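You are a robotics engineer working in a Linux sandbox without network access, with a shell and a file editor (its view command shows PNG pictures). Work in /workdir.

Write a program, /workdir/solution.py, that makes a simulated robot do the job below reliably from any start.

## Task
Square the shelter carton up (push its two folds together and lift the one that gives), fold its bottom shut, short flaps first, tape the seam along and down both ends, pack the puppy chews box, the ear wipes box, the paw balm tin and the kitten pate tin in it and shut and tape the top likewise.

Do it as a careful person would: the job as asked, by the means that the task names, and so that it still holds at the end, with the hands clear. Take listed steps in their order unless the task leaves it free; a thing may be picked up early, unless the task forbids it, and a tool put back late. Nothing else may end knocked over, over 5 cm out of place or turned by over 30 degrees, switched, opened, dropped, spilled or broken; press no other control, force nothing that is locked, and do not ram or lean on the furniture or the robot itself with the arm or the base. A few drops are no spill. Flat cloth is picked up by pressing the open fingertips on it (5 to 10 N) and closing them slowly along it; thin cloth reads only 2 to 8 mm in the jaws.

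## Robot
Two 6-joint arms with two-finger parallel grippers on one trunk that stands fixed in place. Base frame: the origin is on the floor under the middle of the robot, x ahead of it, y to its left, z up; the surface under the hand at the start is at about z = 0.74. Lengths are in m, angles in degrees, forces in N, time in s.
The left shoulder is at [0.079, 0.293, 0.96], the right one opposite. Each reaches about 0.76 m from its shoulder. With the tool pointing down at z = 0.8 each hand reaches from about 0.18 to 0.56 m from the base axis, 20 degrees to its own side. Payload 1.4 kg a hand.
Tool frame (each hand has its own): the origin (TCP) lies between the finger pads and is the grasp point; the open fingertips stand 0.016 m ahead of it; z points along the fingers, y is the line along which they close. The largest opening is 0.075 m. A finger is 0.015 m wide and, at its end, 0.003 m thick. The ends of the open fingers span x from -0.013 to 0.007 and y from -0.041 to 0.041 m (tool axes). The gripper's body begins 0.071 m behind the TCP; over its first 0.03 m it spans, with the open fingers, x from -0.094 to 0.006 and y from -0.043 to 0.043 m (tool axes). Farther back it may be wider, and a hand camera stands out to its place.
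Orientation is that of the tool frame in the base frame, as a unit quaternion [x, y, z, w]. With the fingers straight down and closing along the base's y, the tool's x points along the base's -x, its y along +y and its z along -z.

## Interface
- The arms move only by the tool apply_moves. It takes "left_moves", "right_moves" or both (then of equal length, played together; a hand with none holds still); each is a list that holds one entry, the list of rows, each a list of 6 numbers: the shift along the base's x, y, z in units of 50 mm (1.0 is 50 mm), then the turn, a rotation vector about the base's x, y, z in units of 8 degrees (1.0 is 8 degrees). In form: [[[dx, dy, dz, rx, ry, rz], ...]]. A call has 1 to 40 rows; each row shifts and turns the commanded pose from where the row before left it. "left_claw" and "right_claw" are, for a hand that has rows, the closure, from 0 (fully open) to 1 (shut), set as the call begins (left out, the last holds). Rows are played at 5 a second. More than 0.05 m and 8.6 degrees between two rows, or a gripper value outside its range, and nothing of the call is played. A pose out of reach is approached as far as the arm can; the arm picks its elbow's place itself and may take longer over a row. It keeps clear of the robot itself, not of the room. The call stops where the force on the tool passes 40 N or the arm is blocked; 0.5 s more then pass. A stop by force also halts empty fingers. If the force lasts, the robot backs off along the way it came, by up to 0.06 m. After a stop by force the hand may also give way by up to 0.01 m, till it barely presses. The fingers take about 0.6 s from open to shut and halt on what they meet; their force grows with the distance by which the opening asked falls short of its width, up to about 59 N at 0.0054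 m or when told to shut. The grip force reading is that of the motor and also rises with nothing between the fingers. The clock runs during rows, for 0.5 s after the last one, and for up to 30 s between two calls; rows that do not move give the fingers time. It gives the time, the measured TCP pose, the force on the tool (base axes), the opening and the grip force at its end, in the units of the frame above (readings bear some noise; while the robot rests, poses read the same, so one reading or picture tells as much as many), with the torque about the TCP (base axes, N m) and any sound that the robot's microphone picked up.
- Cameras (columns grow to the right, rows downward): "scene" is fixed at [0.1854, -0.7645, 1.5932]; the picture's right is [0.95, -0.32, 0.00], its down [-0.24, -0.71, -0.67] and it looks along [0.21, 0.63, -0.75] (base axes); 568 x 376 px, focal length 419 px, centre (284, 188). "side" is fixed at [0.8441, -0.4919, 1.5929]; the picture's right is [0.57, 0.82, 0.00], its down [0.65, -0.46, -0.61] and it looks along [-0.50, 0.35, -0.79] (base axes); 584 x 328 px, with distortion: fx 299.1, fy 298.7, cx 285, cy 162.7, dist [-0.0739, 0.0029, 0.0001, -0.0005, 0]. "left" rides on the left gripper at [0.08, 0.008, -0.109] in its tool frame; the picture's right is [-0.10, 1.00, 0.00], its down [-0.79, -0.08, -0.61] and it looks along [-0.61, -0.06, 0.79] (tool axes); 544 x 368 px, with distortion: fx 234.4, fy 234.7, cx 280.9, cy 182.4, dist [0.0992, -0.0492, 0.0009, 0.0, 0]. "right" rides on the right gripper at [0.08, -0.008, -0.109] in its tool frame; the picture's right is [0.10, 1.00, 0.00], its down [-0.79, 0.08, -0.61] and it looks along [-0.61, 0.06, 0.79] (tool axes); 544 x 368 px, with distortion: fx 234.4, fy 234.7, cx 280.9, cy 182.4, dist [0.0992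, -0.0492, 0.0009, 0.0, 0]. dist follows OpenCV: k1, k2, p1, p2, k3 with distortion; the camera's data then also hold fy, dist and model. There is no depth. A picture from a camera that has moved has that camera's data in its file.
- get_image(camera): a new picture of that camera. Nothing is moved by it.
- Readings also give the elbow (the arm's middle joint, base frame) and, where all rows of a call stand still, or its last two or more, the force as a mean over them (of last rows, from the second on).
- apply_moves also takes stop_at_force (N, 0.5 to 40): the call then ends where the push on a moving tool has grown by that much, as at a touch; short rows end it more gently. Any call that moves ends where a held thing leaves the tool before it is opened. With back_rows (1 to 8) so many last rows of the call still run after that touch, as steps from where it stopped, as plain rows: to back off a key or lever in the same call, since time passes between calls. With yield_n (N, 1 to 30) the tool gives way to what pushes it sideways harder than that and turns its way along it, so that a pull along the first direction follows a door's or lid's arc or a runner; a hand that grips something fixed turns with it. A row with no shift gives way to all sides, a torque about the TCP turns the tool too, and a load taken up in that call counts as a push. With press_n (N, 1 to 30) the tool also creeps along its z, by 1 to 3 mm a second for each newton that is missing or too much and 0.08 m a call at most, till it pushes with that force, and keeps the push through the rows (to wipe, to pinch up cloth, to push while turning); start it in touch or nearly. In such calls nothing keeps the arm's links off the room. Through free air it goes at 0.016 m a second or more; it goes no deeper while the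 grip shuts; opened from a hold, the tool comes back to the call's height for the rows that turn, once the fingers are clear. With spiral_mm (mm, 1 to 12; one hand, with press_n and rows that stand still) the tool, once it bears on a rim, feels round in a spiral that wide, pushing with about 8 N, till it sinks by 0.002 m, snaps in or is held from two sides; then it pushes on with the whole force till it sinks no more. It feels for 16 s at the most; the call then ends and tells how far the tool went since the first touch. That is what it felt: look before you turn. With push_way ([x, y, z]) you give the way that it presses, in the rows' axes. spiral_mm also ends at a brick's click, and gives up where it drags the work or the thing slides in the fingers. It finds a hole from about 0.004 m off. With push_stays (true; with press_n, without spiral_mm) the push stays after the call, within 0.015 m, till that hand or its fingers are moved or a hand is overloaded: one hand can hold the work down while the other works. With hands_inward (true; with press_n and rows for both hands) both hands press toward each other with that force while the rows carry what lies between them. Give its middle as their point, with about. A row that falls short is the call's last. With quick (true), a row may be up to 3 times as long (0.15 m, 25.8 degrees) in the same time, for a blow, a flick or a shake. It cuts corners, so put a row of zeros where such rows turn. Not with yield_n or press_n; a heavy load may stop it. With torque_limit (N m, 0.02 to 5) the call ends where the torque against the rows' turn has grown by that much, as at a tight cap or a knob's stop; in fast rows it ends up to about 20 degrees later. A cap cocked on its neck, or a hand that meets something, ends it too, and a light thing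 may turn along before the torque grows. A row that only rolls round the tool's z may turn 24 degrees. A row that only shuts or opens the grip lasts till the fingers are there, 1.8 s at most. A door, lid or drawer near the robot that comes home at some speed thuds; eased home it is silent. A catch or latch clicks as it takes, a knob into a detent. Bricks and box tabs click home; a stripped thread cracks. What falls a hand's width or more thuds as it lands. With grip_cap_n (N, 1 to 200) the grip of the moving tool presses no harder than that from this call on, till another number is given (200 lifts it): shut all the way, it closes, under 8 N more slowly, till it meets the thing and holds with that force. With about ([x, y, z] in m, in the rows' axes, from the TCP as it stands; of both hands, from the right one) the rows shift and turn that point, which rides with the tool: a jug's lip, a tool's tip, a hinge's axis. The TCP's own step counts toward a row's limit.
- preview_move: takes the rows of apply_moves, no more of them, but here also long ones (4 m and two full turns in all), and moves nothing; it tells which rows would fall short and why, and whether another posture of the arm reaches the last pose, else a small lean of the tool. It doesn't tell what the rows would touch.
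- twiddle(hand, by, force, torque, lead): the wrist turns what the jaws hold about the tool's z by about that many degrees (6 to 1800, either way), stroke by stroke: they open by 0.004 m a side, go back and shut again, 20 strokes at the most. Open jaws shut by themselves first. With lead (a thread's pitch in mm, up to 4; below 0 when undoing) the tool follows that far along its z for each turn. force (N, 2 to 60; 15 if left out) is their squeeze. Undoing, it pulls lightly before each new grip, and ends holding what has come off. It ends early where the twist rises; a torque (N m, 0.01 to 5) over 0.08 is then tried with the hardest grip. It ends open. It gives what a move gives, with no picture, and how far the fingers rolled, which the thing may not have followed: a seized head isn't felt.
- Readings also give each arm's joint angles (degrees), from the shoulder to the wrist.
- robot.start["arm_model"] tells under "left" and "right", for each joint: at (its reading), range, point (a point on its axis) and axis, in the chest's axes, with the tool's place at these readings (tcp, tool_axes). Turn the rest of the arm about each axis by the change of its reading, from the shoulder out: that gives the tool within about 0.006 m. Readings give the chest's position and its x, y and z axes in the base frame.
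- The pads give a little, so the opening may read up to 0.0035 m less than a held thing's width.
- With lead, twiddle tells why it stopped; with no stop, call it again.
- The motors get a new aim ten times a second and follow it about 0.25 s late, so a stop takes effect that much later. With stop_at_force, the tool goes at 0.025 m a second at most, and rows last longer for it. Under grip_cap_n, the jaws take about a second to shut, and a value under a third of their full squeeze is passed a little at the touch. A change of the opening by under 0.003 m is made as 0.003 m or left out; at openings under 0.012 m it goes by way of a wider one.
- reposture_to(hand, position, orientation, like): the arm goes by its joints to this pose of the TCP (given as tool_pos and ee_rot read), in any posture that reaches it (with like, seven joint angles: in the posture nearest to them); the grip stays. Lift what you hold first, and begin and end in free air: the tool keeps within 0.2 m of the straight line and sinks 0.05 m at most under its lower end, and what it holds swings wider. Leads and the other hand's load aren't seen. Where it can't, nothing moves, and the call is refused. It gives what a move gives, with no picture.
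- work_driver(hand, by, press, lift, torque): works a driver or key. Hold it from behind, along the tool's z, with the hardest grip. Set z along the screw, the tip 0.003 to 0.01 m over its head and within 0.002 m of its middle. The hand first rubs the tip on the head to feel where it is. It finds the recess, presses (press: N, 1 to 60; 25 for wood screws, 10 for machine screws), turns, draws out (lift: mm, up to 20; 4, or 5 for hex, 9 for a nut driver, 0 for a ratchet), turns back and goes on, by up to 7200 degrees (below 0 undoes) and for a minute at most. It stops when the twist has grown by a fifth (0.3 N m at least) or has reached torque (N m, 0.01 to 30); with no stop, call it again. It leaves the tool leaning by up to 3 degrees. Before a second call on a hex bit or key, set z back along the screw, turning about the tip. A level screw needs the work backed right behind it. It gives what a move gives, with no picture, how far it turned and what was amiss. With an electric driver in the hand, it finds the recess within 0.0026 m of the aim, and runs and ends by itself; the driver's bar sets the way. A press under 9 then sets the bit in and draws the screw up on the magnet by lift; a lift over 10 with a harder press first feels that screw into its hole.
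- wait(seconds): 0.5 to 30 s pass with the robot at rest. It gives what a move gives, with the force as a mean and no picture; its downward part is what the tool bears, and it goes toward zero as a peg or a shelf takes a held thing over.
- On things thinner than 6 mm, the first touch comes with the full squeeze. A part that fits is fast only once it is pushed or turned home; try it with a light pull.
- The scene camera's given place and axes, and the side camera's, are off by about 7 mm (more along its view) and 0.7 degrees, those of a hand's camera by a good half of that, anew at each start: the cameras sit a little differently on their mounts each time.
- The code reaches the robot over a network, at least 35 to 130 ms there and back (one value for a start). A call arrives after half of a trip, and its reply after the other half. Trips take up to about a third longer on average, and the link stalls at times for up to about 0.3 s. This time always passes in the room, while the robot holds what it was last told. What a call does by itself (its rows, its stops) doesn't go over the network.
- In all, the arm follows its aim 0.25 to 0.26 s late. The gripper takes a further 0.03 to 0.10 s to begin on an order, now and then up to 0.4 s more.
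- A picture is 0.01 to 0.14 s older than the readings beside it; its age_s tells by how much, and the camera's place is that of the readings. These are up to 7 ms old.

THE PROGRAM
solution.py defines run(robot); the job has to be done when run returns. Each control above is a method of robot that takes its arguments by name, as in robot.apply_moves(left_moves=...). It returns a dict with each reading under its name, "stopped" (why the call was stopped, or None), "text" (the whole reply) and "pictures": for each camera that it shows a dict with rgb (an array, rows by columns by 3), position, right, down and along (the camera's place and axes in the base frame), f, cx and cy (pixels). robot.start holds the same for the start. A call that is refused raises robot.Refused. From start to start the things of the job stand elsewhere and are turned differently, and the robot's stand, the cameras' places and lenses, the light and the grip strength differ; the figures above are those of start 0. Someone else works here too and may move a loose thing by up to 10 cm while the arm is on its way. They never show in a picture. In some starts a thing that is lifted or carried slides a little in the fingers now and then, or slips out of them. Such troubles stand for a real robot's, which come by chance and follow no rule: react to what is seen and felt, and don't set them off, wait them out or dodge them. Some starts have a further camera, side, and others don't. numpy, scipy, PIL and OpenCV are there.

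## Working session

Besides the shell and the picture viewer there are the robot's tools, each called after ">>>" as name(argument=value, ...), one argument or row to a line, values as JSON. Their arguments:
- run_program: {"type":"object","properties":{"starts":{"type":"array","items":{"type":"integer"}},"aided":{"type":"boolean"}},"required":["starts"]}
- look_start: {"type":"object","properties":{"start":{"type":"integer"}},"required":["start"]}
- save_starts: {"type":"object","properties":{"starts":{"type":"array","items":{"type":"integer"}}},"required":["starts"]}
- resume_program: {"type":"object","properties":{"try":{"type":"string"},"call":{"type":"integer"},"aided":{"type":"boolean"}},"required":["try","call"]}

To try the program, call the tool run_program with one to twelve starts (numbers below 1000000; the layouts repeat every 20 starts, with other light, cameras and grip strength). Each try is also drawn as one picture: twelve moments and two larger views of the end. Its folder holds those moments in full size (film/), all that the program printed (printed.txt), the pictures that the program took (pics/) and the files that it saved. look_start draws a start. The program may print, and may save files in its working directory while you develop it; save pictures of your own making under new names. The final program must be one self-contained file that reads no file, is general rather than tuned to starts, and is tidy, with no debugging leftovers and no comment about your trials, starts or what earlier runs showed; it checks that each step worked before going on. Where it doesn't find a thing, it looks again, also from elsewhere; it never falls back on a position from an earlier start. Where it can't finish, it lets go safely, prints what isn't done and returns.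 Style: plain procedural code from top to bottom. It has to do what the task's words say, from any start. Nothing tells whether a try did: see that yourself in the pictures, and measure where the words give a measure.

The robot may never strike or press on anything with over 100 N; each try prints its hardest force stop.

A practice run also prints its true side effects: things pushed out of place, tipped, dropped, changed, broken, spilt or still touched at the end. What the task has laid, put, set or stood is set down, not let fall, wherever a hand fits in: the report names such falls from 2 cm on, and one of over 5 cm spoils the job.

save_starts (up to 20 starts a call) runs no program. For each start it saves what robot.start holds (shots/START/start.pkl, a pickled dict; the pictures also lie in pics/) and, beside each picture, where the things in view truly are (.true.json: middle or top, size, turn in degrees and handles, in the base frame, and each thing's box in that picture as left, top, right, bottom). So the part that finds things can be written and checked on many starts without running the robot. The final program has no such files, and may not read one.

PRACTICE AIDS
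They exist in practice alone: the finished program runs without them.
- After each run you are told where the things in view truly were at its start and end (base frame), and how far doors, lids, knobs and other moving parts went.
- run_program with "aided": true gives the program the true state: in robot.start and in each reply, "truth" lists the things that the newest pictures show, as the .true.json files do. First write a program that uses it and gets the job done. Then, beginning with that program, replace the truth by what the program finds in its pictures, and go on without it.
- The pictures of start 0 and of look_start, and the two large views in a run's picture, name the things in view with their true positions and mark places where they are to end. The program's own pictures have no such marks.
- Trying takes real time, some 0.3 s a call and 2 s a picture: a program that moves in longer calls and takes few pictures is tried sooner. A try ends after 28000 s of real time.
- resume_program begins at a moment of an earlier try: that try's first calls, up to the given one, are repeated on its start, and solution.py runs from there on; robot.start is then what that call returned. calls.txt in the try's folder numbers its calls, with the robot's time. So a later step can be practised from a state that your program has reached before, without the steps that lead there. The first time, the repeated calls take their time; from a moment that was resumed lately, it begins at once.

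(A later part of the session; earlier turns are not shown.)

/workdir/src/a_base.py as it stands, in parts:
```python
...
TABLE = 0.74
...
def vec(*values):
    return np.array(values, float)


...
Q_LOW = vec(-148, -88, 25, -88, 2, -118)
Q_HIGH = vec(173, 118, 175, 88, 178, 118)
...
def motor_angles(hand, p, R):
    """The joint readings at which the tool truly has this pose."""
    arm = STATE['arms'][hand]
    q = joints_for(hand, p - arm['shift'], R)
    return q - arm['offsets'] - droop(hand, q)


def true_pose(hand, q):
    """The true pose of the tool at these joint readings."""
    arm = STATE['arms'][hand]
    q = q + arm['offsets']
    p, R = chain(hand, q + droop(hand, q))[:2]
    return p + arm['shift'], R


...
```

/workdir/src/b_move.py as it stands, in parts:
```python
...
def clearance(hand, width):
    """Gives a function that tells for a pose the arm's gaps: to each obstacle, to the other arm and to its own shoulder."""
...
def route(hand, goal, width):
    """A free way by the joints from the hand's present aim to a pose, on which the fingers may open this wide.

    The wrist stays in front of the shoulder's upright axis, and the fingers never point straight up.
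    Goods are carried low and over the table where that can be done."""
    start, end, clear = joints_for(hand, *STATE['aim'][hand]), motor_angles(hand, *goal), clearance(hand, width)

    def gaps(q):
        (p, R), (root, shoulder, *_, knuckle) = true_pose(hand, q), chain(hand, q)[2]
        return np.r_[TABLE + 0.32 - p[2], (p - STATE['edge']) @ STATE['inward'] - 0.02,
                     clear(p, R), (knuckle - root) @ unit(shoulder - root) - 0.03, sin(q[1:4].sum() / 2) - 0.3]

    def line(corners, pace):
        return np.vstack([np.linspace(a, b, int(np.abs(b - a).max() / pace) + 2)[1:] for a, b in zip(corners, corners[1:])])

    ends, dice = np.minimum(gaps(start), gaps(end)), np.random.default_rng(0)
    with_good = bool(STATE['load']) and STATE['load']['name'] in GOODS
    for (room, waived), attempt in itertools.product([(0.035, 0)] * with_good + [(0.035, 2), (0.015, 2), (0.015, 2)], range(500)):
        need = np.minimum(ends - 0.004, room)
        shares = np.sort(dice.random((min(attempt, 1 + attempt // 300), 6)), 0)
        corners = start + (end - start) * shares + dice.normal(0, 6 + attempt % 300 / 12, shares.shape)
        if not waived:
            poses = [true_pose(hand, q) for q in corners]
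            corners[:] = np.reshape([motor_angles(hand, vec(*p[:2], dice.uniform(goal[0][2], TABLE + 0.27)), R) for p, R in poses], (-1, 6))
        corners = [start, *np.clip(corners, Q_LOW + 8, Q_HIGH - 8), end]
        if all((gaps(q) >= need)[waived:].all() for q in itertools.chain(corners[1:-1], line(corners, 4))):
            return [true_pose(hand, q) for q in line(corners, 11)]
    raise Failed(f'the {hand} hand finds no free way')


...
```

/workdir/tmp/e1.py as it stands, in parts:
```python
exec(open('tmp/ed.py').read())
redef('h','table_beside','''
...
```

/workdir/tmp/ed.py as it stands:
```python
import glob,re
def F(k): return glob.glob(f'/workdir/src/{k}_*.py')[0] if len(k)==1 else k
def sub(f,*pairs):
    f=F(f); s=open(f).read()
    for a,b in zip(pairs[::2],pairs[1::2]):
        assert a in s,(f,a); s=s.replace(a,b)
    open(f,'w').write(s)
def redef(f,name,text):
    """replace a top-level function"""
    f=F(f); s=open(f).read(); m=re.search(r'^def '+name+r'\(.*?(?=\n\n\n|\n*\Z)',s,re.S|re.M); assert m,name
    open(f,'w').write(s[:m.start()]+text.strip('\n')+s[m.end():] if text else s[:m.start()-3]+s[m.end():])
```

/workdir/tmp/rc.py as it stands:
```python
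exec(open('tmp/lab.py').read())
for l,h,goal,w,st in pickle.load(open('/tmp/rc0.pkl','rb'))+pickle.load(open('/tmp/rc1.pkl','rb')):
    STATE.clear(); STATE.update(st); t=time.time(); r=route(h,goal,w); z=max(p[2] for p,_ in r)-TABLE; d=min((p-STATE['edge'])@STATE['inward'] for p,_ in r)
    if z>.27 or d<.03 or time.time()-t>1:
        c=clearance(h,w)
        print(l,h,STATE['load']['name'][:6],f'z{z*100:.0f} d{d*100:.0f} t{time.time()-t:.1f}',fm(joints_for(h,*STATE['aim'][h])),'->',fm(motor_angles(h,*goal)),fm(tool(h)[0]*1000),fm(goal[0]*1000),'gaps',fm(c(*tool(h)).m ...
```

```bash
cd /workdir && cat > tmp/e.py <<'E'
exec(open('tmp/ed.py').read())
sub('b','''        if not waived:
            poses = [true_pose(hand, q) for q in corners]
            corners[:] = np.reshape([motor_angles(hand, vec(*p[:2], dice.uniform(goal[0][2], TABLE + 0.27)), R) for p, R in poses], (-1, 6))
        corners = [start, *np.clip(corners, Q_LOW + 8, Q_HIGH - 8), end]
''','''        corners = [start, *(np.clip(q if waived else kept_low(q), Q_LOW + 8, Q_HIGH - 8) for q in corners), end]
''','''    def line(corners, pace):
''','''    def kept_low(q):
        p, R = true_pose(hand, q)
        return motor_angles(hand, vec(*p[:2], goal[0][2] + dice.random() * (TABLE + 0.28 - goal[0][2])), R)

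    def line(corners, pace):
''')
E
python3 tmp/e.py; export OMP_NUM_THREADS=1; python3 tmp/rc.py | cut -c1-40; cat src/i_carton.py
```

```text
20 left puppy  z27 d7 t0.1 9,42,82,55,89
20 right puppy  z28 d8 t0.0 54,49,75,69,
21 right puppy  z30 d3 t1.1 16,51,74,17,
21 right puppy  z37 d-5 t1.1 60,58,62,66
21 right kitten z27 d17 t0.6 -29,20,117,
22 right puppy  z27 d12 t0.1 42,60,53,74
22 right ear wi z27 d14 t0.1 61,66,40,65
22 right paw ba z27 d11 t0.0 61,41,85,50
23 right puppy  z28 d10 t0.1 61,38,93,45
23 right ear wi z27 d13 t0.1 43,63,46,53
23 right paw ba z27 d11 t0.0 52,40,87,44
23 right kitten z28 d8 t0.2 60,58,52,66,
24 right puppy  z27 d8 t0.3 61,61,54,76,
24 right ear wi z27 d9 t0.0 48,42,85,44,
24 right kitten z27 d8 t0.0 50,44,79,48,
27 right puppy  z36 d1 t1.5 54,56,66,55,
27 right kitten z28 d5 t0.1 41,55,59,51,


# ---------------------------------------------------------------- squaring and turning the carton

CLAMP = 10


def together(poses, steps, **options):
    """Moves both hands through the poses that a function gives for each hand and step."""
    return move({hand: [poses(hand, *step) for step in steps] for hand in SIDE}, **options)


def approach(poses, *step):
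    """Takes both hands, shut, through free air to their poses for a step on the carton."""
    if ball_gap(body('left', *poses('left', *step)), body('right', *tool('right'))) < 0.05:
        rest('right')
    for hand in SIDE:
        travel(hand, poses(hand, *step), claw=1)
    check_carton()


def fold_contacts(carton):
    """Where the flat carton's left fold is pushed, and the tools' axes for pushing the folds."""
    along, across = seam_axes(carton)
    axes = {'left': frame(-Z + tan(38) * along + tan(6) * across, -across),
            'right': frame(-Z - tan(30) * along + tan(10) * across, -across)}
    return vec(*carton['middle'][:2], TABLE) - (HALF_LENGTH + HALF_WIDTH * cos(carton['shear'])) * along + 0.02 * across, axes


def pushing_ease(flat):
    """How well both hands can push the folds of a flat carton that lies like this."""
    along, across = seam_axes(flat)
    left, axes = fold_contacts(flat)
    ways = {'left': [left, left + 0.06 * along + 0.15 * Z], 'right': [left + 0.385 * along, left + 0.2 * along + 0.16 * Z]}
    poses = {hand: [touch(hand, point, axes[hand]) for point in way] for hand, way in ways.items()}
    gun = thing_boxes(GUN, *STATE['things'][GUN])
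    rim = np.array([(*(flat['middle'] + u * along + v * across), 0) for u in (-0.185, 0.185) for v in np.linspace(-0.127, 0.127, 12)])
    return min(*(ease(hand, poses[hand]) / 1.3 for hand in SIDE), box_gaps(rim, boxes(STATE['room'][1], *gun)).min() / 0.02,
               box_gaps(arm_balls('right', *poses['right'][0], 0.0), boxes(*gun)).min() / 0.02)


def choose_bench():
    """Chooses where on the table the carton is squared up, and where it is folded, taped and packed."""
    edge, inward = STATE['edge'], STATE['inward']
    place = vec(0.41, -0.17, TABLE)
    depth = (place - edge) @ inward
    STATE['bench'] = bench = place + (np.clip(depth, 0.115, 0.215 - 0.1 * abs(inward[1])) - depth) * inward
    slew = np.interp(bench[0], (0.35, 0.39, 0.44, 0.49), (31, 37, 40, 41))
    shut = dict(STATE['carton'], shear=90.0, bottom=np.full(4, 90.0), top=np.full(4, 90.0))
    stands = [(bench + vec(x, y, 0), slew + yaw) for yaw in (0, -4) for x in (0, 0.015, -0.015) for y in (-0.015, -0.04)]
    STATE['taping stand'] = choose(stands, lambda stand: taping_ease(on_its_way(shut, *stand, 90, 1)), 'tape the carton')
    changes = sorted(itertools.product((0, -2, 2, -4, -6), range(12), (0, -1, 1, -2, -3, -4, -5)), key=lambda change: np.abs(change) @ (1, 1, 2))
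    flats = (on_its_way(STATE['carton'], bench + vec(x, y - 5, 0) / 100, 4 * yaw - 4, 0, 1) for x, y, yaw in changes)
    STATE['flat place'] = choose(flats, pushing_ease, 'push the folds')


def make_room():
    """Moves goods out of the way of the carton and of the left hand."""
    flat, zones = STATE['flat place'], []
    for share in (0.3, 0.6, 1):
        sliding = on_its_way(STATE['carton'], flat['middle'], heading(flat), 0, share)
        zones.append((sliding['middle'], sliding['axes'].T, (0.19, 0.132, 0.1)))
    zones.append((flat['middle'] + flat['axes'] @ [-0.205, 0.035, 0], flat['axes'].T, (0.035, 0.04, 0.1)))
    zones += [(place, turn(yaw * Z).T, (0.1, 0.135, 0.1)) for place, yaw in ((STATE['bench'], -5), (STATE['bench'], 18), STATE['taping stand'])]
    for name in list(GOODS) * 3:
        p, R = STATE['things'][name]
        points = np.vstack([coloured_parts(name)[0][1] * shrink for shrink in ((1, 1, 1), (1, 0, 1), (0, 1, 1))]) @ R.T + p
        if box_gaps(np.column_stack([points, np.full(len(points), 0.004)]), boxes(*zones)).min() < 0:
            shift_good(name, p, zones)


def slide_flat():
    """Slides the flat carton, under the fingertips of both hands, to where its folds can be pushed."""
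    start, flat = STATE['carton'], STATE['flat place']

    def poses(hand, share, up, force=0, style=None):
        away, forward, spin = style or styles[hand]
        carton = on_its_way(start, flat['middle'], heading(flat), 0, share)
        point = carton['middle'] + carton['axes'] @ [-0.01 - 0.125 * SIDE[hand], away, 0.006 + up]
        return touch(hand, point, frame(vec(forward, -0.15 - 0.15 * SIDE[hand], -1), turn(spin * Z) @ -X), -force * Z)

    styles = {hand: choose(itertools.product((0, -0.04, 0.04), (0.1, -0.1, 0.3), (0, -40, 40)),
                           lambda style: ease(hand, [poses(hand, share, up, style=style) for share in (0, 1) for up in (0, 0.05)], things=things_about()),
                           'slide the carton') for hand in SIDE}
    approach(poses, 0, 0.05)
    together(poses, [(0, 0), (0, 0, 5)], step=0.012)
    together(poses, [(share, 0, 5) for share in np.linspace(0.2, 1, 5)], step=0.008)
    together(poses, [(1, 0), (1, 0.05)], step=0.01)


def settle(hand, pose):
    """Corrects the aim for what the joints' friction leaves over."""
    aim = pose[0]
    for _ in range(3):
        error = pose[0] - tool(hand)[0]
        if np.linalg.norm(error) > 0.0007:
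            aim = aim + np.clip(error, -0.004, 0.004)
            move({hand: [(aim, pose[1])]})


def push_folds():
    """Pushes the two folds together, lifts the right one and bends the creases past square so that they stay."""
    along, shear = seam_axes(STATE['carton'])[0], STATE['carton']['shear']
    left, axes = fold_contacts(STATE['carton'])

    def right_fold(angle):
        return left + 2 * HALF_LENGTH * along + 2 * HALF_WIDTH * (cos(angle) * along + sin(angle) * Z) + CARD * Z

    def beside(hand, height):
        return touch(hand, (left if hand == 'left' else right) - 0.014 * SIDE[hand] * along + height * Z, axes[hand])

    def squeezing(hand, fold, force):
        if hand == 'left':
            return touch(hand, left - 0.003 * along + floor[hand] * Z, axes[hand], force * along - (2 + 0.1 * force) * Z)
        return touch(hand, fold + 0.002 * along, axes[hand], force * (unit(left - fold) if fold[2] > TABLE + 0.045 else -along))

    def overbending(hand, angle, force):
        lifted = tips['left'] + 0.213 * ((1 - cos(angle)) * along + sin(angle) * Z)
        push = force * unit(tips['right'] - lifted)
        return touch(hand, lifted, held[hand], push + 0.5 * Z) if hand == 'left' else touch(hand, tips[hand], held[hand], -push)

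    def parting(hand, gap, height):
        return touch(hand, tips[hand] - SIDE[hand] * gap * along + height * Z * (hand == 'left'), held[hand])

    right = right_fold(shear) if shear >= 5 else right_fold(0) - CARD * Z
    approach(beside, 0.06)
    together(beside, [(0.02,), (-0.003,)], step=0.015)
    floor = {hand: fingertip(hand)[2] - TABLE for hand in SIDE}
    if shear < 5:
        right = vec(*right[:2], TABLE + floor['right'] + 0.0065)
        ready = touch('right', right + 0.008 * along, axes['right'])
        move({'left': [squeezing('left', right, 0)], 'right': [ready]})
        settle('right', ready)
        for height, force in ((0, 3), (0, 8), (0.015, 14), (0.025, 20)):
            together(squeezing, [(right + height * Z, force)], step=0.006)
    else:
        together(squeezing, [(right - 0.003 * Z, 3)], step=0.006)
    together(squeezing, [(right_fold(angle), force) for angle, force in ((20, 15), (30, 12), (45, 9), (60, 7), (75, 6), (90, 6)) if angle > shear + 5],
             step=0.008)
    tips, held = {hand: fingertip(hand) for hand in SIDE}, {hand: tool(hand)[1] for hand in SIDE}
    together(overbending, [(angle, 6) for angle in (8, 16, 25, 34, 39)], step=0.008)
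    together(overbending, [(angle, 5) for angle in (34, 25, 16, 8, 0)], step=0.01)
    together(parting, [(0.01, 0.004)], step=0.006)
    move({'right': [parting('right', 0.11, 0)]}, step=0.015)
    move({'left': [parting('left', 0.03, 0.1)]})
    middle = STATE['carton']['middle'] + HALF_WIDTH * (cos(75) - cos(shear)) * along
    return grounded(dict(STATE['carton'], middle=middle, shear=75.0))


def square_up():
    flat = look_at_carton()
    for _ in range(4):
        for _ in range(2):
            if flat['shear'] < 5 and (pushing_ease(flat) < 0.6 or not stands_at(STATE['flat place']['middle'], heading(STATE['flat place']))):
                make_room()
                slide_flat()
                flat = look_at_carton(STATE['flat place'], flat)
        flat = look_at_carton(push_folds(), flat)
        if flat['shear'] > 62:
            return
    raise Failed('the carton does not open')


def on_its_way(carton, place, yaw, tip, share, lift=0.0):
    """The carton after this share of a carry to a place and heading, in which it is tipped away from the robot."""
    swing = turn(share * wrap(yaw - heading(carton)) * Z) @ turn(-share * tip * carton['axes'][:, 0])
    return grounded(dict(carton, middle=carton['middle'] + share * (place - carton['middle']), axes=swing @ carton['axes']), lift)


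def clamping(hand, carton, style, turned, gap, force=0):
    """The side of the shut fingertips against an end wall, level with the carton's centre of mass or higher by rise.

    On a sheared carton the two hands press a little off that line, which squares it."""
    (climb, slew), rise, slant, pitch = style
    along, across = seam_axes(carton)
    inward, pitch = SIDE[hand] * along, pitch + turned
    R = frame((sin(pitch) * across + cos(pitch) * Z) * cos(slant) + inward * sin(slant), cos(pitch) * across - sin(pitch) * Z)
    flaps = cos(carton['top'][FRONT]) - cos(carton['bottom'][FRONT])
    point = carton['middle'] + carton['axes'] @ [0, 0.011 * flaps, 0.0004 * SIDE[hand] * (carton['shear'] - 90)]
    point = point + (rise + np.interp(gap, (0.008, 0.025), (0, climb))) * Z - inward * (HALF_LENGTH + CARD + gap + 0.003 * cos(slant))
    return touch(hand, point, turn(slew * Z) @ R, force * (inward + 0.05 * Z))


def squared(carton):
    return dict(carton, shear=max(carton['shear'], 85))


def carrying_stages(carton, place, yaw, rolled):
    """The carton's poses in a carry, each with how far the hands have pitched by then.

    With rolled it is tipped a quarter turn: once its flaps have passed the trunk it is drawn nearer,
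    set on its edge that many degrees early, and rolled down from there."""
    tip, stages = 90 if rolled else 0, []
    end = on_its_way(carton, place, yaw, tip, 1)
    nearer = -sin(rolled) * (end['middle'][2] - TABLE + 0.02) * seam_axes(end)[1]
    for share in np.linspace(0, 1, 9):
        lifted = on_its_way(carton, place, yaw, tip - rolled, share, 0.02 if tip else 0.004)
        stages.append((shifted(lifted, max(0, 2 * share - 1) ** 1.3 * nearer), share * (tip - rolled)))
    return stages + [(on_its_way(stages[-1][0], place, yaw, rolled, share, -0.002), tip - rolled) for share in ((0, 0.5, 1) if tip else [0])]


def clamp_styles(start, place, yaw, rolled):
    """For each hand the score and style of its best hold for a carry; where room is short it comes from above, and askew."""
    stages = carrying_stages(squared(start), place, yaw, rolled)
    stages = [(carton, turned, things_about() + carton_boxes(carton)) for carton, turned in ((squared(start), 0), stages[-1], *stages[8:0:-2])]
    merits = {(0, 0): 1.0} | ({} if rolled else {(0.06, 0): 0.45, (0.06, -15): 0.3})

    def score(hand, style):
        worst = merits[style[0]]
        for carton, turned, things in stages:
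            poses = [clamping(hand, carton, style, turned, *press) for press in ((0, CLAMP), (0, 0), (0.025, 0), (0.008, 0))]
            worst = min(worst, 1.3 * freedom(hand, poses[0]), ease(hand, poses[1:], things=things))
            if worst < 0:
                break
        return worst

    best, rises = {}, sorted({0 if rolled else max(0, TABLE + height - start['middle'][2]) for height in (0.062, 0.072)})
    pitches = sorted(range(90, 195, 4), key=lambda pitch: abs(pitch - (125 if rolled else 155)))
    for hand in SIDE:
        for style in itertools.product(merits, rises, (34, 38, 30, 25), pitches):
            best[hand] = max(best.get(hand, (-np.inf,)), (score(hand, style), style))
            if best[hand][0] >= merits[style[0]]:
                break
    return best


def carry(place, yaw, rolled=0):
    """Takes the carton between the fingertips of both hands and sets it down at a place and heading.

    If the arms are held up on the way, they put it back; if it slides out, they part at once."""
    start = STATE['carton']
    styles = clamp_styles(start, place, yaw, rolled)
    if min(styles.values())[0] < 0.1:
        raise NoPosture('no posture to carry the carton')
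    stages = carrying_stages(start, place, yaw, rolled)

    def poses(hand, carton, *step):
        return clamping(hand, carton, styles[hand][1], *step)

    approach(poses, grounded(start, 0.01), 0, 0.025)
    together(poses, [(start, 0, 0.008), (start, 0, 0), (start, 0, 0, CLAMP)], step=0.007)
    guesses, passed, returning = [grounded(squared(stages[-1][0])), start], [(start, 0)], False
    while stages and np.linalg.norm(fingertip('right') - fingertip('left')) > 2 * HALF_LENGTH - 0.006:
        passed.append(stages.pop(0))
        if not together(poses, [(*passed[-1], 0, CLAMP)], step=0.008, swing=5) and not returning:
            stages, returning = passed[-2::-1], True
    together(poses, [(*passed[-1], gap) for gap in (0, 0.008, 0.025)], step=0.009)
    look_at_carton(*sorted(guesses, key=lambda guess: np.linalg.norm(guess['axes'] - passed[-1][0]['axes'])))


def carrying_ease(start, place, yaw, rolled=0):
    """How well the carton can be carried to this place and heading, clear of what stands round it and of the table's edge."""
    rims = np.vstack([mark_points(panels(carton), MARKS[::3]) for carton, _ in carrying_stages(start, place, yaw, rolled)[2:]])
    clear = min(box_gaps(np.column_stack([rims, np.zeros(len(rims))]), boxes(STATE['room'][1], *TRUNK, *things_about())).min(),
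                ((rims[rims[:, 2] < TABLE + 0.003] - STATE['edge']) @ STATE['inward']).min(initial=1) + 0.02 * (not rolled))
    return min(clear / 0.01, min(clamp_styles(start, place, yaw, rolled).values())[0]) if clear > 0 else -1


def carry_toward(place, yaw):
    """Carries the carton to a place and heading, or as far round as the hands get in one go."""
    carton = STATE['carton']
    goals = [(place + x * X, yaw + rest * (heading(carton) - yaw)) for rest in (0, 0.4, 0.65, 0.8) for x in (0, 0.012, -0.012)]
    carry(*choose(goals, lambda goal: 2 * carrying_ease(carton, *goal), 'turn the carton'))


def tip_over():
    """Tips the carton a quarter turn away from the robot; if need be it is first put where the hands can do that."""
    before, bench = STATE['carton']['axes'][2], STATE['bench']
    goals = [(bench + x * X, yaw, rolled) for x in (0, 0.018, 0.036) for rolled in (24, 34) for yaw in (0, 7, -8, -16)]
    starts = [(bench + vec(x, y, 0), yaw) for x, y in ((0, 0), (0.015, 0), (-0.02, 0), (0, 0.03)) for yaw in (-3, 2, 7, -10)]

    def from_there(start):
        there = on_its_way(STATE['carton'], *start, 0, 1)
        return max(carrying_ease(STATE['carton'], *start), 0.2) * any(carrying_ease(there, *goal) > 0.55 for goal in goals)

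    for spare in (0.5, 0.3, 0, 0, 0, 0, 0):
        if STATE['carton']['shear'] < 62 and before[2] > 0.5:
            square_up()
        try:
            carry(*choose(goals, lambda goal: (carrying_ease(STATE['carton'], *goal) - spare) / (1 - spare), 'tip the carton'))
        except NoPosture:
            with contextlib.suppress(NoPosture):
                carry_toward(*choose(starts, from_there, 'tip the carton'))
        if STATE['carton']['axes'][2] @ before < 0.5:
            return
    raise Failed('the carton could not be turned')


def stands_at(place, yaw):
    return np.linalg.norm((STATE['carton']['middle'] - place)[:2]) < 0.02 and abs(wrap(heading(STATE['carton']) - yaw)) < 4


def stand_at(place, yaw):
    """Brings the carton to a place and heading, if need be in several carries."""
    for _ in range(6):
        if stands_at(place, yaw):
            return
        carry_toward(place, yaw)
    raise Failed('the carton could not be turned')


# ---------------------------------------------------------------- folding the flaps

def on_flap(hand, hinge, inward, fold, reach, clear, R, force):
    """The fingertips on the outside of an upper flap that is folded this far."""
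    along, push = cos(fold) * Z + sin(fold) * inward, cos(fold) * inward - sin(fold) * Z
    return touch(hand, hinge + reach * along - (CARD + clear) * push, R, force * push)


def with_flaps(carton, long=None, short=None):
    flaps = carton[upper_end(carton)]
    return carton | {upper_end(carton): np.r_[flaps[:2] if long is None else [long] * 2, flaps[2:] if short is None else [short] * 2]}


def push_short_flaps(deepest, seconds):
    """Pushes both short flaps in at once, unless they catch, and holds them far down for a while, so that they spring back to about level.

    The push begins with the side of the fingers, which does not slide on the card."""
    carton = STATE['carton']
    along, across = seam_axes(carton)
    outward = carton['axes'] @ [sin(carton['shear']), 0, -cos(carton['shear'])]

    def poses(hand, fold, force, clear=0.0, style=None):
        forward, last_roll = style or styles[hand]
        tilt, roll = np.interp(fold, (110, 135, 165), (37, 30, 12)), np.interp(fold, (30, 75), (65, last_roll))
        inward = SIDE[hand] * outward
        R = frame(-cos(tilt) * Z + sin(tilt) * inward + forward * across, -cos(roll) * inward - sin(roll) * across)
        hinge = carton['middle'] - SIDE[hand] * HALF_LENGTH * along + (HALF_HEIGHT - CARD) * Z + (0.08 * forward - 0.024) * across * min(1, fold / 75)
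        return on_flap(hand, hinge, inward, fold, 0.055, clear + np.interp(fold, (0, 60, 90, 150), (0.005, 0.001, 0.002, 0.006)), R, force)

    push = [(0, 0), (5, 1.5)] + [(fold, 3.5) for fold in range(15, deepest, 15)] + [(deepest, 4)]
    walls = things_about() + carton_boxes()[:6]
    styles = {hand: choose(itertools.product((0.15, 0.3, 0.0, 0.45, -0.15, 0.6), (27, 11, 42)),
                           lambda style: ease(hand, [poses(hand, fold, force, style=style) for fold, force in push[::-2] + [(0, 0)]], things=walls),
                           'fold the short flaps') for hand in SIDE}
    approach(poses, 0, 0, 0.03)
    if not together(poses, push[:4], step=0.008) or (fingertip('right') - fingertip('left')) @ along > 2 * HALF_LENGTH - 0.005:
        together(poses, [(0, 0), (0, 0, 0.02)], step=0.012)
        return carton
    through = together(poses, push[4:], step=0.008, pause=5 * seconds)
    together(poses, [(fold, 0) for fold in (135, 110, 90, 70, 50, 20)], step=0.012)
    return with_flaps(carton, short=85.0 if through else 45.0)


def approach_long_flaps(steps):
    """Takes each hand to its long flap, turned as suits all these steps; returns the function that gives their poses."""
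    carton = STATE['carton']
    along, across = seam_axes(carton)

    def poses(hand, fold, force, reach=0.062, clear=0.0, style=None):
        forward, slant = style or styles[hand]
        inward = SIDE[hand] * across
        R = frame(-Z + SIDE[hand] * tan(slant) * along + forward * across, -across)
        hinge = carton['middle'] - HALF_WIDTH * inward + HALF_HEIGHT * Z
        return on_flap(hand, hinge, inward, fold, reach, clear + np.interp(fold, (0, 60, 90), (0.014, 0.004, 0.001)), R, force)

    styles = {hand: choose(itertools.product((0.55, 0.4, 0.7), (36, 44, 52)),
                           lambda style: ease(hand, [poses(hand, *step, style=style) for step in steps], things=things_about()),
                           'fold the long flaps') for hand in SIDE}
    approach(poses, *steps[0])
    return poses


def spread_long_flaps():
    """Bends both long flaps a little outward, so that the short ones pass between them."""
    spread = [(0, 0, 0.1, -0.06), (0, 0, 0.055, -0.06), (-17, -4, 0.055, -0.036)]
    together(approach_long_flaps(spread), spread + spread[1::-1], step=0.008)
    look_at_carton(with_flaps(STATE['carton'], long=-3.0))


def push_long_flaps():
    """Creases both long flaps at once, unless they catch on the short ones; they spring back about half way."""
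    carton = STATE['carton']
    first = min(0, *carton[upper_end(carton)][:2])
    push = [(first, 0, 0.1, 0.01), (first, 0, 0.062, 0.01), (0, 0), (6, 2), (15, 5), (30, 6), (45, 6), (60, 6), (75, 6), (90, 6)]
    poses = approach_long_flaps(push)
    if together(poses, push[:7], step=0.008) and (fingertip('right') - fingertip('left')) @ seam_axes(carton)[1] < 0.125:
        together(poses, push[7:], step=0.008, pause=5)
        together(poses, [(70, 2), (50, 0)], step=0.01)
    together(poses, [(35, 0), (15, 0), (10, 0, 0.1)], step=0.01)
    return with_flaps(dict(carton, shear=89.0), long=44.0)


def fold_short_flaps():
    for _ in range(3):
        before = STATE['carton']
        carton = look_at_carton(push_short_flaps(*{'bottom': (160, 2), 'top': (148, 15)}[upper_end(before)]), before)
        if carton[upper_end(carton)][2:].min() > 65:
            return
        if carton[upper_end(carton)][2:].min() < 30:
            spread_long_flaps()
    raise Failed('the short flaps do not stay folded')


def fold_long_flaps():
    for _ in range(3):
        before = STATE['carton']
        carton = look_at_carton(push_long_flaps(), before)
        if carton[upper_end(carton)][:2].min() > 35:
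            return
        if carton[upper_end(carton)][:2].max() < 15:
            fold_short_flaps()
    raise Failed('the long flaps do not stay folded')
```

```bash
cd /workdir && cp -r src bak/src_14
python3 build.py 20 && python3 -c "import ast;ast.parse(open('solution.py').read())" && python3 -m pyflakes solution.py 2>/dev/null | head
```

```text
(no output)
```

>>> run_program(
  starts=[45,67,42,66,68,50,51,52,36,77,38,39],
  aided=true,
)

```text
start 45: the program ran to its end; ended at 1042 s after 470 calls; force stops 0; side effects: none; picture: runs/083_start45/film.png
truly, at the start (base frame, m): shelter carton middle [0.391, -0.176, 0.742], turned -95.0 degrees; puppy chews box middle [0.329, 0.032, 0.757], turned 178.0 degrees; shelter carton inside top [0.347, -0.172, 0.818], turned -95.0 degrees; ear wipes box middle [0.45, 0.142, 0.753], turned -89.0 degrees; paw balm tin middle [0.562, 0.003, 0.755], turned 87.0 degrees; kitten pate tin middle [0.532, 0.102, 0.757], turned 172.0 degrees; shelter carton back wall middle [0.378, -0.326, 0.751], turned to 178.0 degrees (shut 90.0, open 0.0); keeper cap middle [0.372, 0.438, 0.749], turned -102.0 degrees; treat tube middle [0.337, 0.3, 0.781], turned -92.0 degrees; shelter carton left wall middle [0.394, -0.141, 0.748], turned to 2.0 degrees (shut 90.0, open 0.0); shelter carton back bottom flap middle [0.29, -0.318, 0.751], turned to 0.0 degrees (shut 90.0, open 0.0); shelter carton back top flap middle [0.467, -0.333, 0.751], turned to 0.0 degrees (shut 90.0, open 0.0); shelter carton right wall middle [0.375, -0.361, 0.744], turned to 2.0 degrees (shut 90.0, open 0.0); shelter carton front bottom flap middle [0.303, -0.169, 0.742], turned to 0.0 degrees (shut 90.0, open 0.0); shelter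 carton front top flap middle [0.48, -0.184, 0.742], turned to 0.0 degrees (shut 90.0, open 0.0); shelter carton left bottom flap middle [0.31, -0.134, 0.748], turned to 0.0 degrees (shut 90.0, open 0.0)
truly, at the end (base frame, m): shelter carton middle [0.473, -0.137, 0.792], turned -53.0 degrees; puppy chews box middle [0.415, -0.114, 0.764], turned 33.0 degrees; shelter carton inside top [0.411, -0.183, 0.748], turned -53.0 degrees; ear wipes box middle [0.469, -0.183, 0.76], turned -140.0 degrees; paw balm tin middle [0.369, -0.167, 0.762], turned 117.0 degrees; kitten pate tin middle [0.416, -0.215, 0.763], turned 89.0 degrees; shelter carton left top flap middle [0.367, -0.125, 0.839], turned to 90.0 degrees (shut 90.0, open 0.0); shelter carton left wall middle [0.344, -0.095, 0.792], turned to 89.6 degrees (shut 90.0, open 0.0); shelter carton back top flap middle [0.381, -0.207, 0.843], turned to 90.3 degrees (shut 90.0, open 0.0); shelter carton front top flap middle [0.442, -0.16, 0.843], turned to 90.3 degrees (shut 90.0, open 0.0); shelter carton left bottom flap middle [0.367, -0.125, 0.745], turned to 89.7 degrees (shut 90.0, open 0.0); shelter carton back wall middle [0.351, -0.23, 0.792], turned to 90.4 degrees (shut 90.0, open 0.0); shelter carton back bottom flap middle [0.381, -0.207, 0.742], turned to 90.0 degrees (shut 90.0, open 0.0); shelter carton front bottom flap middle [0.442, -0.16, 0.742], turned to 90.0 degrees (shut 90.0, open 0.0); red tape gun middle [0.378, -0.582, 0.769], turned 1.0 degrees; treat tube middle [0.337, 0.3, 0.781], turned -92.0 degrees
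truly, parts that move: shelter carton back wall turns from 90 (shut) to 0 (open) degrees: 178 at the start, 45 to 178 on the way, 90.4 at the end; shelter carton left wall turns from 90 (shut) to 0 (open) degrees: 2 at the start, 2 to 135 on the way, 89.6 at the end; shelter carton back bottom flap turns from 90 (shut) to 0 (open) degrees: 0 at the start, 0 to 90.4 on the way, 90 at the end; shelter carton back top flap turns from 90 (shut) to 0 (open) degrees: 0 at the start, -0.3 to 90.4 on the way, 90.3 at the end; shelter carton right wall turns from 90 (shut) to 0 (open) degrees: 2 at the start, 2 to 92.3 on the way, 89.6 at the end; shelter carton front bottom flap turns from 90 (shut) to 0 (open) degrees: 0 at the start, 0 to 90.4 on the way, 90 at the end; shelter carton front top flap turns from 90 (shut) to 0 (open) degrees: 0 at the start, -3.8 to 90.4 on the way, 90.3 at the end; shelter carton left bottom flap turns from 90 (shut) to 0 (open) degrees: 0 at the start, 0 to 154.2 on the way, 89.7 at the end

start 67: the program ran to its end; ended at 1468 s after 687 calls; force stops 0; side effects: none; picture: runs/083_start67/film.png
truly, at the start (base frame, m): puppy chews box middle [0.479, 0.075, 0.757], turned -114.0 degrees; shelter carton inside top [0.472, -0.133, 0.818], turned -97.0 degrees; ear wipes box middle [0.486, 0.164, 0.753], turned -105.0 degrees; paw balm tin middle [0.602, 0.156, 0.755], turned -83.0 degrees; kitten pate tin middle [0.584, 0.04, 0.757], turned 65.0 degrees; shelter carton front bottom flap middle [0.428, -0.128, 0.742], turned to 0.0 degrees (shut 90.0, open 0.0); shelter carton left bottom flap middle [0.436, -0.094, 0.748], turned to 0.0 degrees (shut 90.0, open 0.0); shelter carton back bottom flap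 middle [0.411, -0.277, 0.751], turned to 0.0 degrees (shut 90.0, open 0.0); treat tube middle [0.49, 0.347, 0.781], turned -90.0 degrees; shelter carton right bottom flap middle [0.411, -0.312, 0.744], turned to -0.0 degrees (shut 90.0, open 0.0); shelter carton left wall middle [0.52, -0.103, 0.748], turned to 2.0 degrees (shut 90.0, open 0.0); shelter carton back wall middle [0.499, -0.287, 0.751], turned to 178.0 degrees (shut 90.0, open 0.0); shelter carton right wall middle [0.495, -0.322, 0.744], turned to 2.0 degrees (shut 90.0, open 0.0); treat tube middle [0.6, 0.337, 0.781], turned -87.0 degrees; shelter carton left top flap middle [0.605, -0.113, 0.748], turned to 0.0 degrees (shut 90.0, open 0.0); shelter carton front top flap middle [0.605, -0.148, 0.742], turned to 0.0 degrees (shut 90.0, open 0.0)
truly, at the end (base frame, m): shelter carton middle [0.549, -0.14, 0.792], turned -51.0 degrees; paw balm tin middle [0.441, -0.178, 0.762], turned -27.0 degrees; kitten pate tin middle [0.492, -0.222, 0.763], turned -42.0 degrees; shelter carton left top flap middle [0.444, -0.132, 0.839], turned to 90.0 degrees (shut 90.0, open 0.0); shelter carton left wall middle [0.419, -0.103, 0.792], turned to 89.1 degrees (shut 90.0, open 0.0); shelter carton back top flap middle [0.46, -0.215, 0.843], turned to 90.3 degrees (shut 90.0, open 0.0); shelter carton front top flap middle [0.519, -0.164, 0.843], turned to 90.3 degrees (shut 90.0, open 0.0); shelter carton back wall middle [0.431, -0.239, 0.792], turned to 90.9 degrees (shut 90.0, open 0.0); shelter carton right top flap middle [0.536, -0.247, 0.839], turned to 90.0 degrees (shut 90.0, open 0.0); shelter carton right wall middle [0.56, -0.276, 0.792], turned to 89.1 degrees (shut 90.0, open 0.0); red tape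 gun middle [0.546, -0.488, 0.769], turned 2.0 degrees
truly, parts that move: shelter carton front bottom flap turns from 90 (shut) to 0 (open) degrees: 0 at the start, -1.5 to 90.3 on the way, 90 at the end; shelter carton left bottom flap turns from 90 (shut) to 0 (open) degrees: 0 at the start, 0 to 157 on the way, 89.7 at the end; shelter carton back bottom flap turns from 90 (shut) to 0 (open) degrees: 0 at the start, -1.5 to 90.3 on the way, 90 at the end; shelter carton right bottom flap turns from 90 (shut) to 0 (open) degrees: -0 at the start, -0 to 157.5 on the way, 89.7 at the end; shelter carton left wall turns from 90 (shut) to 0 (open) degrees: 2 at the start, 2 to 135 on the way, 89.1 at the end; shelter carton back wall turns from 90 (shut) to 0 (open) degrees: 178 at the start, 45 to 178 on the way, 90.9 at the end; shelter carton right wall turns from 90 (shut) to 0 (open) degrees: 2 at the start, 2 to 135 on the way, 89.1 at the end; shelter carton left top flap turns from 90 (shut) to 0 (open) degrees: 0 at the start, -2.4 to 138.6 on the way, 90 at the end

start 42: the program ran to its end; ended at 1043 s after 483 calls; force stops 0; side effects: none; picture: runs/083_start42/film.png
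truly, at the start (base frame, m): shelter carton middle [0.373, -0.189, 0.742], turned -109.0 degrees; puppy chews box middle [0.38, 0.032, 0.757], turned 7.0 degrees; shelter carton inside top [0.331, -0.174, 0.818], turned -109.0 degrees; ear wipes box middle [0.297, 0.158, 0.753], turned -58.0 degrees; paw balm tin middle [0.252, 0.057, 0.755], turned 100.0 degrees; kitten pate tin middle [0.497, 0.043, 0.757], turned 0.0 degrees; keeper cap middle [0.306, 0.428, 0.749], turned -99.0 degrees; spinner base middle [0.447, 0.528, 0.756], turned -92.0 degrees; shelter carton back wall middle [0.323, -0.33, 0.751], turned to 178.0 degrees (shut 90.0, open 0.0); shelter carton left wall middle [0.385, -0.156, 0.748], turned to 2.0 degrees (shut 90.0, open 0.0); shelter carton back top flap middle [0.407, -0.36, 0.751], turned to 0.0 degrees (shut 90.0, open 0.0); shelter carton front top flap middle [0.457, -0.219, 0.742], turned to 0.0 degrees (shut 90.0, open 0.0); shelter carton left top flap middle [0.465, -0.184, 0.748], turned to 0.0 degrees (shut 90.0, open 0.0); shelter carton back bottom flap middle [0.239, -0.301, 0.751], turned to 0.0 degrees (shut 90.0, open 0.0); shelter carton right wall middle [0.311, -0.364, 0.744], turned to 2.0 degrees (shut 90.0, open 0.0); shelter carton front bottom flap middle [0.289, -0.159, 0.742], turned to 0.0 degrees (shut 90.0, open 0.0)
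truly, at the end (base frame, m): shelter carton middle [0.443, -0.138, 0.792], turned -57.0 degrees; puppy chews box middle [0.384, -0.127, 0.764], turned 36.0 degrees; shelter carton inside top [0.378, -0.18, 0.748], turned -57.0 degrees; ear wipes box middle [0.433, -0.189, 0.76], turned -142.0 degrees; paw balm tin middle [0.328, -0.164, 0.762], turned 152.0 degrees; kitten pate tin middle [0.374, -0.215, 0.763], turned -90.0 degrees; shelter carton left top flap middle [0.339, -0.119, 0.839], turned to 90.0 degrees (shut 90.0, open 0.0); shelter carton left wall middle [0.318, -0.088, 0.792], turned to 89.2 degrees (shut 90.0, open 0.0); shelter carton back top flap middle [0.347, -0.203, 0.843], turned to 90.3 degrees (shut 90.0, open 0.0); shelter carton front top flap middle [0.411, -0.159, 0.843], turned to 90.3 degrees (shut 90.0, open 0.0); shelter carton left bottom flap middle [0.339, -0.119, 0.745], turned to 89.7 degrees (shut 90.0, open 0.0); shelter carton back wall middle [0.315, -0.224, 0.792], turned to 90.8 degrees (shut 90.0, open 0.0); shelter carton back bottom flap middle [0.347, -0.203, 0.742], turned to 90.0 degrees (shut 90.0, open 0.0); shelter carton front bottom flap middle [0.411, -0.159, 0.742], turned to 90.0 degrees (shut 90.0, open 0.0); red tape gun middle [0.336, -0.537, 0.769], turned 0.0 degrees; shelter carton right wall middle [0.44, -0.275, 0.792], turned to 89.2 degrees (shut 90.0, open 0.0)
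truly, parts that move: shelter carton back wall turns from 90 (shut) to 0 (open) degrees: 178 at the start, 45 to 178 on the way, 90.8 at the end; shelter carton left wall turns from 90 (shut) to 0 (open) degrees: 2 at the start, 2 to 135 on the way, 89.2 at the end; shelter carton back top flap turns from 90 (shut) to 0 (open) degrees: 0 at the start, 0 to 90.4 on the way, 90.3 at the end; shelter carton front top flap turns from 90 (shut) to 0 (open) degrees: 0 at the start, -0.2 to 90.3 on the way, 90.3 at the end; shelter carton left top flap turns from 90 (shut) to 0 (open) degrees: 0 at the start, -1.5 to 138.7 on the way, 90 at the end; shelter carton back bottom flap turns from 90 (shut) to 0 (open) degrees: 0 at the start, -1.5 to 90.3 on the way, 90 at the end; shelter carton right wall turns from 90 (shut) to 0 (open) degrees: 2 at the start, 2 to 135 on the way, 89.2 at the end; shelter carton front bottom flap turns from 90 (shut) to 0 (open) degrees: 0 at the start, -1.5 to 90.4 on the way, 90 at the end

start 66: the program ran to its end; ended at 1230 s after 577 calls; force stops 0; side effects: none; picture: runs/083_start66/film.png
truly, at the start (base frame, m): shelter carton middle [0.301, -0.112, 0.742], turned -93.0 degrees; puppy chews box middle [0.237, 0.05, 0.757], turned 89.0 degrees; shelter carton inside top [0.257, -0.11, 0.818], turned -93.0 degrees; ear wipes box middle [0.4, 0.222, 0.753], turned -54.0 degrees; paw balm tin middle [0.203, 0.237, 0.755], turned -23.0 degrees; kitten pate tin middle [0.334, 0.127, 0.757], turned 6.0 degrees; shelter carton left bottom flap middle [0.218, -0.073, 0.748], turned to 0.0 degrees (shut 90.0, open 0.0); shelter carton left wall middle [0.303, -0.077, 0.748], turned to 2.0 degrees (shut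 90.0, open 0.0); shelter carton front bottom flap middle [0.213, -0.108, 0.742], turned to 0.0 degrees (shut 90.0, open 0.0); shelter carton left top flap middle [0.388, -0.081, 0.748], turned to 0.0 degrees (shut 90.0, open 0.0); shelter carton front top flap middle [0.39, -0.116, 0.742], turned to 0.0 degrees (shut 90.0, open 0.0); shelter carton back bottom flap middle [0.205, -0.257, 0.751], turned to 0.0 degrees (shut 90.0, open 0.0); shelter carton back wall middle [0.294, -0.262, 0.751], turned to 178.0 degrees (shut 90.0, open 0.0); treat tube middle [0.355, 0.356, 0.781], turned -86.0 degrees; treat tube middle [0.246, 0.366, 0.781], turned -89.0 degrees; shelter carton right bottom flap middle [0.208, -0.293, 0.744], turned to -0.0 degrees (shut 90.0, open 0.0)
truly, at the end (base frame, m): shelter carton middle [0.412, -0.168, 0.792], turned -61.0 degrees; puppy chews box middle [0.356, -0.148, 0.764], turned -150.0 degrees; shelter carton inside top [0.345, -0.205, 0.748], turned -61.0 degrees; ear wipes box middle [0.401, -0.213, 0.76], turned 31.0 degrees; paw balm tin middle [0.298, -0.188, 0.762], turned 102.0 degrees; kitten pate tin middle [0.341, -0.24, 0.763], turned -155.0 degrees; shelter carton left top flap middle [0.309, -0.142, 0.838], turned to 91.5 degrees (shut 90.0, open 0.0); shelter carton left wall middle [0.29, -0.109, 0.792], turned to 89.5 degrees (shut 90.0, open 0.0); shelter carton back top flap middle [0.312, -0.225, 0.843], turned to 90.4 degrees (shut 90.0, open 0.0); shelter carton front top flap middle [0.378, -0.186, 0.843], turned to 90.4 degrees (shut 90.0, open 0.0); shelter carton left bottom flap middle [0.309, -0.142, 0.745], turned to 89.7 degrees (shut 90.0, open 0.0); shelter carton back wall middle [0.278, -0.244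, 0.792], turned to 90.5 degrees (shut 90.0, open 0.0); shelter carton back bottom flap middle [0.312, -0.225, 0.742], turned to 90.0 degrees (shut 90.0, open 0.0); shelter carton front bottom flap middle [0.378, -0.186, 0.742], turned to 90.0 degrees (shut 90.0, open 0.0); shelter carton right wall middle [0.4, -0.303, 0.792], turned to 89.5 degrees (shut 90.0, open 0.0); red tape gun middle [0.321, -0.44, 0.769], turned 6.0 degrees
truly, parts that move: shelter carton left bottom flap turns from 90 (shut) to 0 (open) degrees: 0 at the start, 0 to 155.4 on the way, 89.7 at the end; shelter carton left wall turns from 90 (shut) to 0 (open) degrees: 2 at the start, 2 to 135 on the way, 89.5 at the end; shelter carton front bottom flap turns from 90 (shut) to 0 (open) degrees: 0 at the start, -0.5 to 90.5 on the way, 90 at the end; shelter carton left top flap turns from 90 (shut) to 0 (open) degrees: 0 at the start, -4.7 to 138.7 on the way, 91.5 at the end; shelter carton front top flap turns from 90 (shut) to 0 (open) degrees: 0 at the start, -0.3 to 90.5 on the way, 90.4 at the end; shelter carton back bottom flap turns from 90 (shut) to 0 (open) degrees: 0 at the start, -0.5 to 90.4 on the way, 90 at the end; shelter carton back wall turns from 90 (shut) to 0 (open) degrees: 178 at the start, 45 to 178 on the way, 90.5 at the end; shelter carton right bottom flap turns from 90 (shut) to 0 (open) degrees: -0 at the start, -0 to 154.3 on the way, 89.7 at the end

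start 68: the program ran to its end; ended at 1070 s after 495 calls; force stops 0; side effects: none; picture: runs/083_start68/film.png
truly, at the start (base frame, m): shelter carton middle [0.333, -0.142, 0.742], turned -89.0 degrees; puppy chews box middle [0.199, 0.058, 0.757], turned 163.0 degrees; shelter carton inside top [0.288, -0.143, 0.818], turned -89.0 degrees; ear wipes box middle [0.359, 0.176, 0.753], turned 116.0 degrees; paw balm tin middle [0.311, 0.051, 0.755], turned -9.0 degrees; kitten pate tin middle [0.407, 0.045, 0.757], turned -16.0 degrees; shelter carton left wall middle [0.332, -0.107, 0.748], turned to 2.0 degrees (shut 90.0, open 0.0); shelter carton front top flap middle [0.422, -0.141, 0.742], turned to 0.0 degrees (shut 90.0, open 0.0); shelter carton left top flap middle [0.417, -0.106, 0.748], turned to 0.0 degrees (shut 90.0, open 0.0); shelter carton back wall middle [0.336, -0.292, 0.751], turned to 178.0 degrees (shut 90.0, open 0.0); shelter carton front bottom flap middle [0.244, -0.144, 0.742], turned to 0.0 degrees (shut 90.0, open 0.0); shelter carton left bottom flap middle [0.247, -0.109, 0.748], turned to 0.0 degrees (shut 90.0, open 0.0); shelter carton back top flap middle [0.425, -0.29, 0.751], turned to 0.0 degrees (shut 90.0, open 0.0); shelter carton back bottom flap middle [0.247, -0.294, 0.751], turned to 0.0 degrees (shut 90.0, open 0.0); shelter carton right wall middle [0.336, -0.327, 0.744], turned to 2.0 degrees (shut 90.0, open 0.0); shelter carton right top flap middle [0.421, -0.326, 0.744], turned to -0.0 degrees (shut 90.0, open 0.0)
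truly, at the end (base frame, m): shelter carton middle [0.431, -0.172, 0.792], turned -60.0 degrees; puppy chews box middle [0.377, -0.142, 0.764], turned 26.0 degrees; shelter carton inside top [0.365, -0.21, 0.748], turned -60.0 degrees; ear wipes box middle [0.422, -0.215, 0.76], turned 35.0 degrees; paw balm tin middle [0.323, -0.187, 0.762], turned -19.0 degrees; kitten pate tin middle [0.367, -0.243, 0.763], turned -7.0 degrees; shelter carton left top flap middle [0.329, -0.147, 0.839], turned to 90.0 degrees (shut 90.0, open 0.0); shelter carton left wall middle [0.309, -0.114, 0.792], turned to 89.3 degrees (shut 90.0, open 0.0); shelter carton back top flap middle [0.332, -0.231, 0.843], turned to 90.3 degrees (shut 90.0, open 0.0); shelter carton front top flap middle [0.398, -0.191, 0.843], turned to 90.3 degrees (shut 90.0, open 0.0); shelter carton left bottom flap middle [0.329, -0.147, 0.745], turned to 89.7 degrees (shut 90.0, open 0.0); shelter carton back wall middle [0.299, -0.25, 0.792], turned to 90.7 degrees (shut 90.0, open 0.0); shelter carton back bottom flap middle [0.332, -0.231, 0.742], turned to 90.0 degrees (shut 90.0, open 0.0); shelter carton front bottom flap middle [0.398, -0.191, 0.742], turned to 90.0 degrees (shut 90.0, open 0.0); red tape gun middle [0.343, -0.495, 0.769], turned 20.0 degrees; wiring chart middle [0.609, -0.053, 0.873], turned 92.0 degrees
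truly, parts that move: shelter carton left wall turns from 90 (shut) to 0 (open) degrees: 2 at the start, 2 to 135 on the way, 89.3 at the end; shelter carton front top flap turns from 90 (shut) to 0 (open) degrees: 0 at the start, -0.6 to 90.3 on the way, 90.3 at the end; shelter carton left top flap turns from 90 (shut) to 0 (open) degrees: 0 at the start, -3.7 to 138.6 on the way, 90 at the end; shelter carton back wall turns from 90 (shut) to 0 (open) degrees: 178 at the start, 45 to 178 on the way, 90.7 at the end; shelter carton front bottom flap turns from 90 (shut) to 0 (open) degrees: 0 at the start, 0 to 90.3 on the way, 90 at the end; shelter carton left bottom flap turns from 90 (shut) to 0 (open) degrees: 0 at the start, 0 to 155.3 on the way, 89.7 at the end; shelter carton back top flap turns from 90 (shut) to 0 (open) degrees: 0 at the start, -0.2 to 90.3 on the way, 90.3 at the end; shelter carton back bottom flap turns from 90 (shut) to 0 (open) degrees: 0 at the start, 0 to 90.3 on the way, 90 at the end

start 50: the program ran to its end; ended at 1039 s after 502 calls; force stops 0; side effects: none; picture: runs/083_start50/film.png
truly, at the start (base frame, m): shelter carton middle [0.384, -0.157, 0.742], turned -81.0 degrees; puppy chews box middle [0.389, 0.061, 0.757], turned 21.0 degrees; shelter carton inside top [0.34, -0.164, 0.818], turned -81.0 degrees; ear wipes box middle [0.523, 0.121, 0.753], turned 15.0 degrees; paw balm tin middle [0.397, 0.189, 0.755], turned -70.0 degrees; kitten pate tin middle [0.554, -0.003, 0.757], turned -165.0 degrees; treat tube middle [0.32, 0.322, 0.781], turned -87.0 degrees; keeper cap middle [0.342, 0.463, 0.749], turned -97.0 degrees; shelter carton left bottom flap middle [0.295, -0.135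, 0.748], turned to 0.0 degrees (shut 90.0, open 0.0); shelter carton front bottom flap middle [0.297, -0.171, 0.742], turned to 0.0 degrees (shut 90.0, open 0.0); shelter carton left wall middle [0.379, -0.122, 0.748], turned to 2.0 degrees (shut 90.0, open 0.0); treat tube middle [0.43, 0.318, 0.781], turned -84.0 degrees; shelter carton back bottom flap middle [0.319, -0.319, 0.751], turned to 0.0 degrees (shut 90.0, open 0.0); shelter carton back wall middle [0.407, -0.305, 0.751], turned to 178.0 degrees (shut 90.0, open 0.0); shelter carton left top flap middle [0.463, -0.11, 0.748], turned to 0.0 degrees (shut 90.0, open 0.0); shelter carton front top flap middle [0.472, -0.144, 0.742], turned to 0.0 degrees (shut 90.0, open 0.0)
truly, at the end (base frame, m): shelter carton middle [0.474, -0.14, 0.792], turned -53.0 degrees; puppy chews box middle [0.416, -0.123, 0.764], turned -149.0 degrees; ear wipes box middle [0.47, -0.19, 0.76], turned 37.0 degrees; paw balm tin middle [0.37, -0.178, 0.762], turned 175.0 degrees; kitten pate tin middle [0.415, -0.219, 0.763], turned 50.0 degrees; shelter carton left top flap middle [0.368, -0.128, 0.839], turned to 90.0 degrees (shut 90.0, open 0.0); shelter carton left wall middle [0.345, -0.097, 0.792], turned to 89.7 degrees (shut 90.0, open 0.0); shelter carton back top flap middle [0.382, -0.21, 0.843], turned to 90.3 degrees (shut 90.0, open 0.0); shelter carton front top flap middle [0.443, -0.163, 0.843], turned to 90.3 degrees (shut 90.0, open 0.0); shelter carton left bottom flap middle [0.368, -0.128, 0.745], turned to 89.7 degrees (shut 90.0, open 0.0); shelter carton back wall middle [0.352, -0.233, 0.792], turned to 90.3 degrees (shut 90.0, open 0.0); shelter carton back bottom flap middle [0.382, -0.21, 0.742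], turned to 90.0 degrees (shut 90.0, open 0.0); shelter carton front bottom flap middle [0.443, -0.163, 0.742], turned to 90.0 degrees (shut 90.0, open 0.0); shelter carton right wall middle [0.48, -0.275, 0.792], turned to 89.7 degrees (shut 90.0, open 0.0); red tape gun middle [0.427, -0.505, 0.769], turned 14.0 degrees; treat tube middle [0.32, 0.322, 0.781], turned -87.0 degrees
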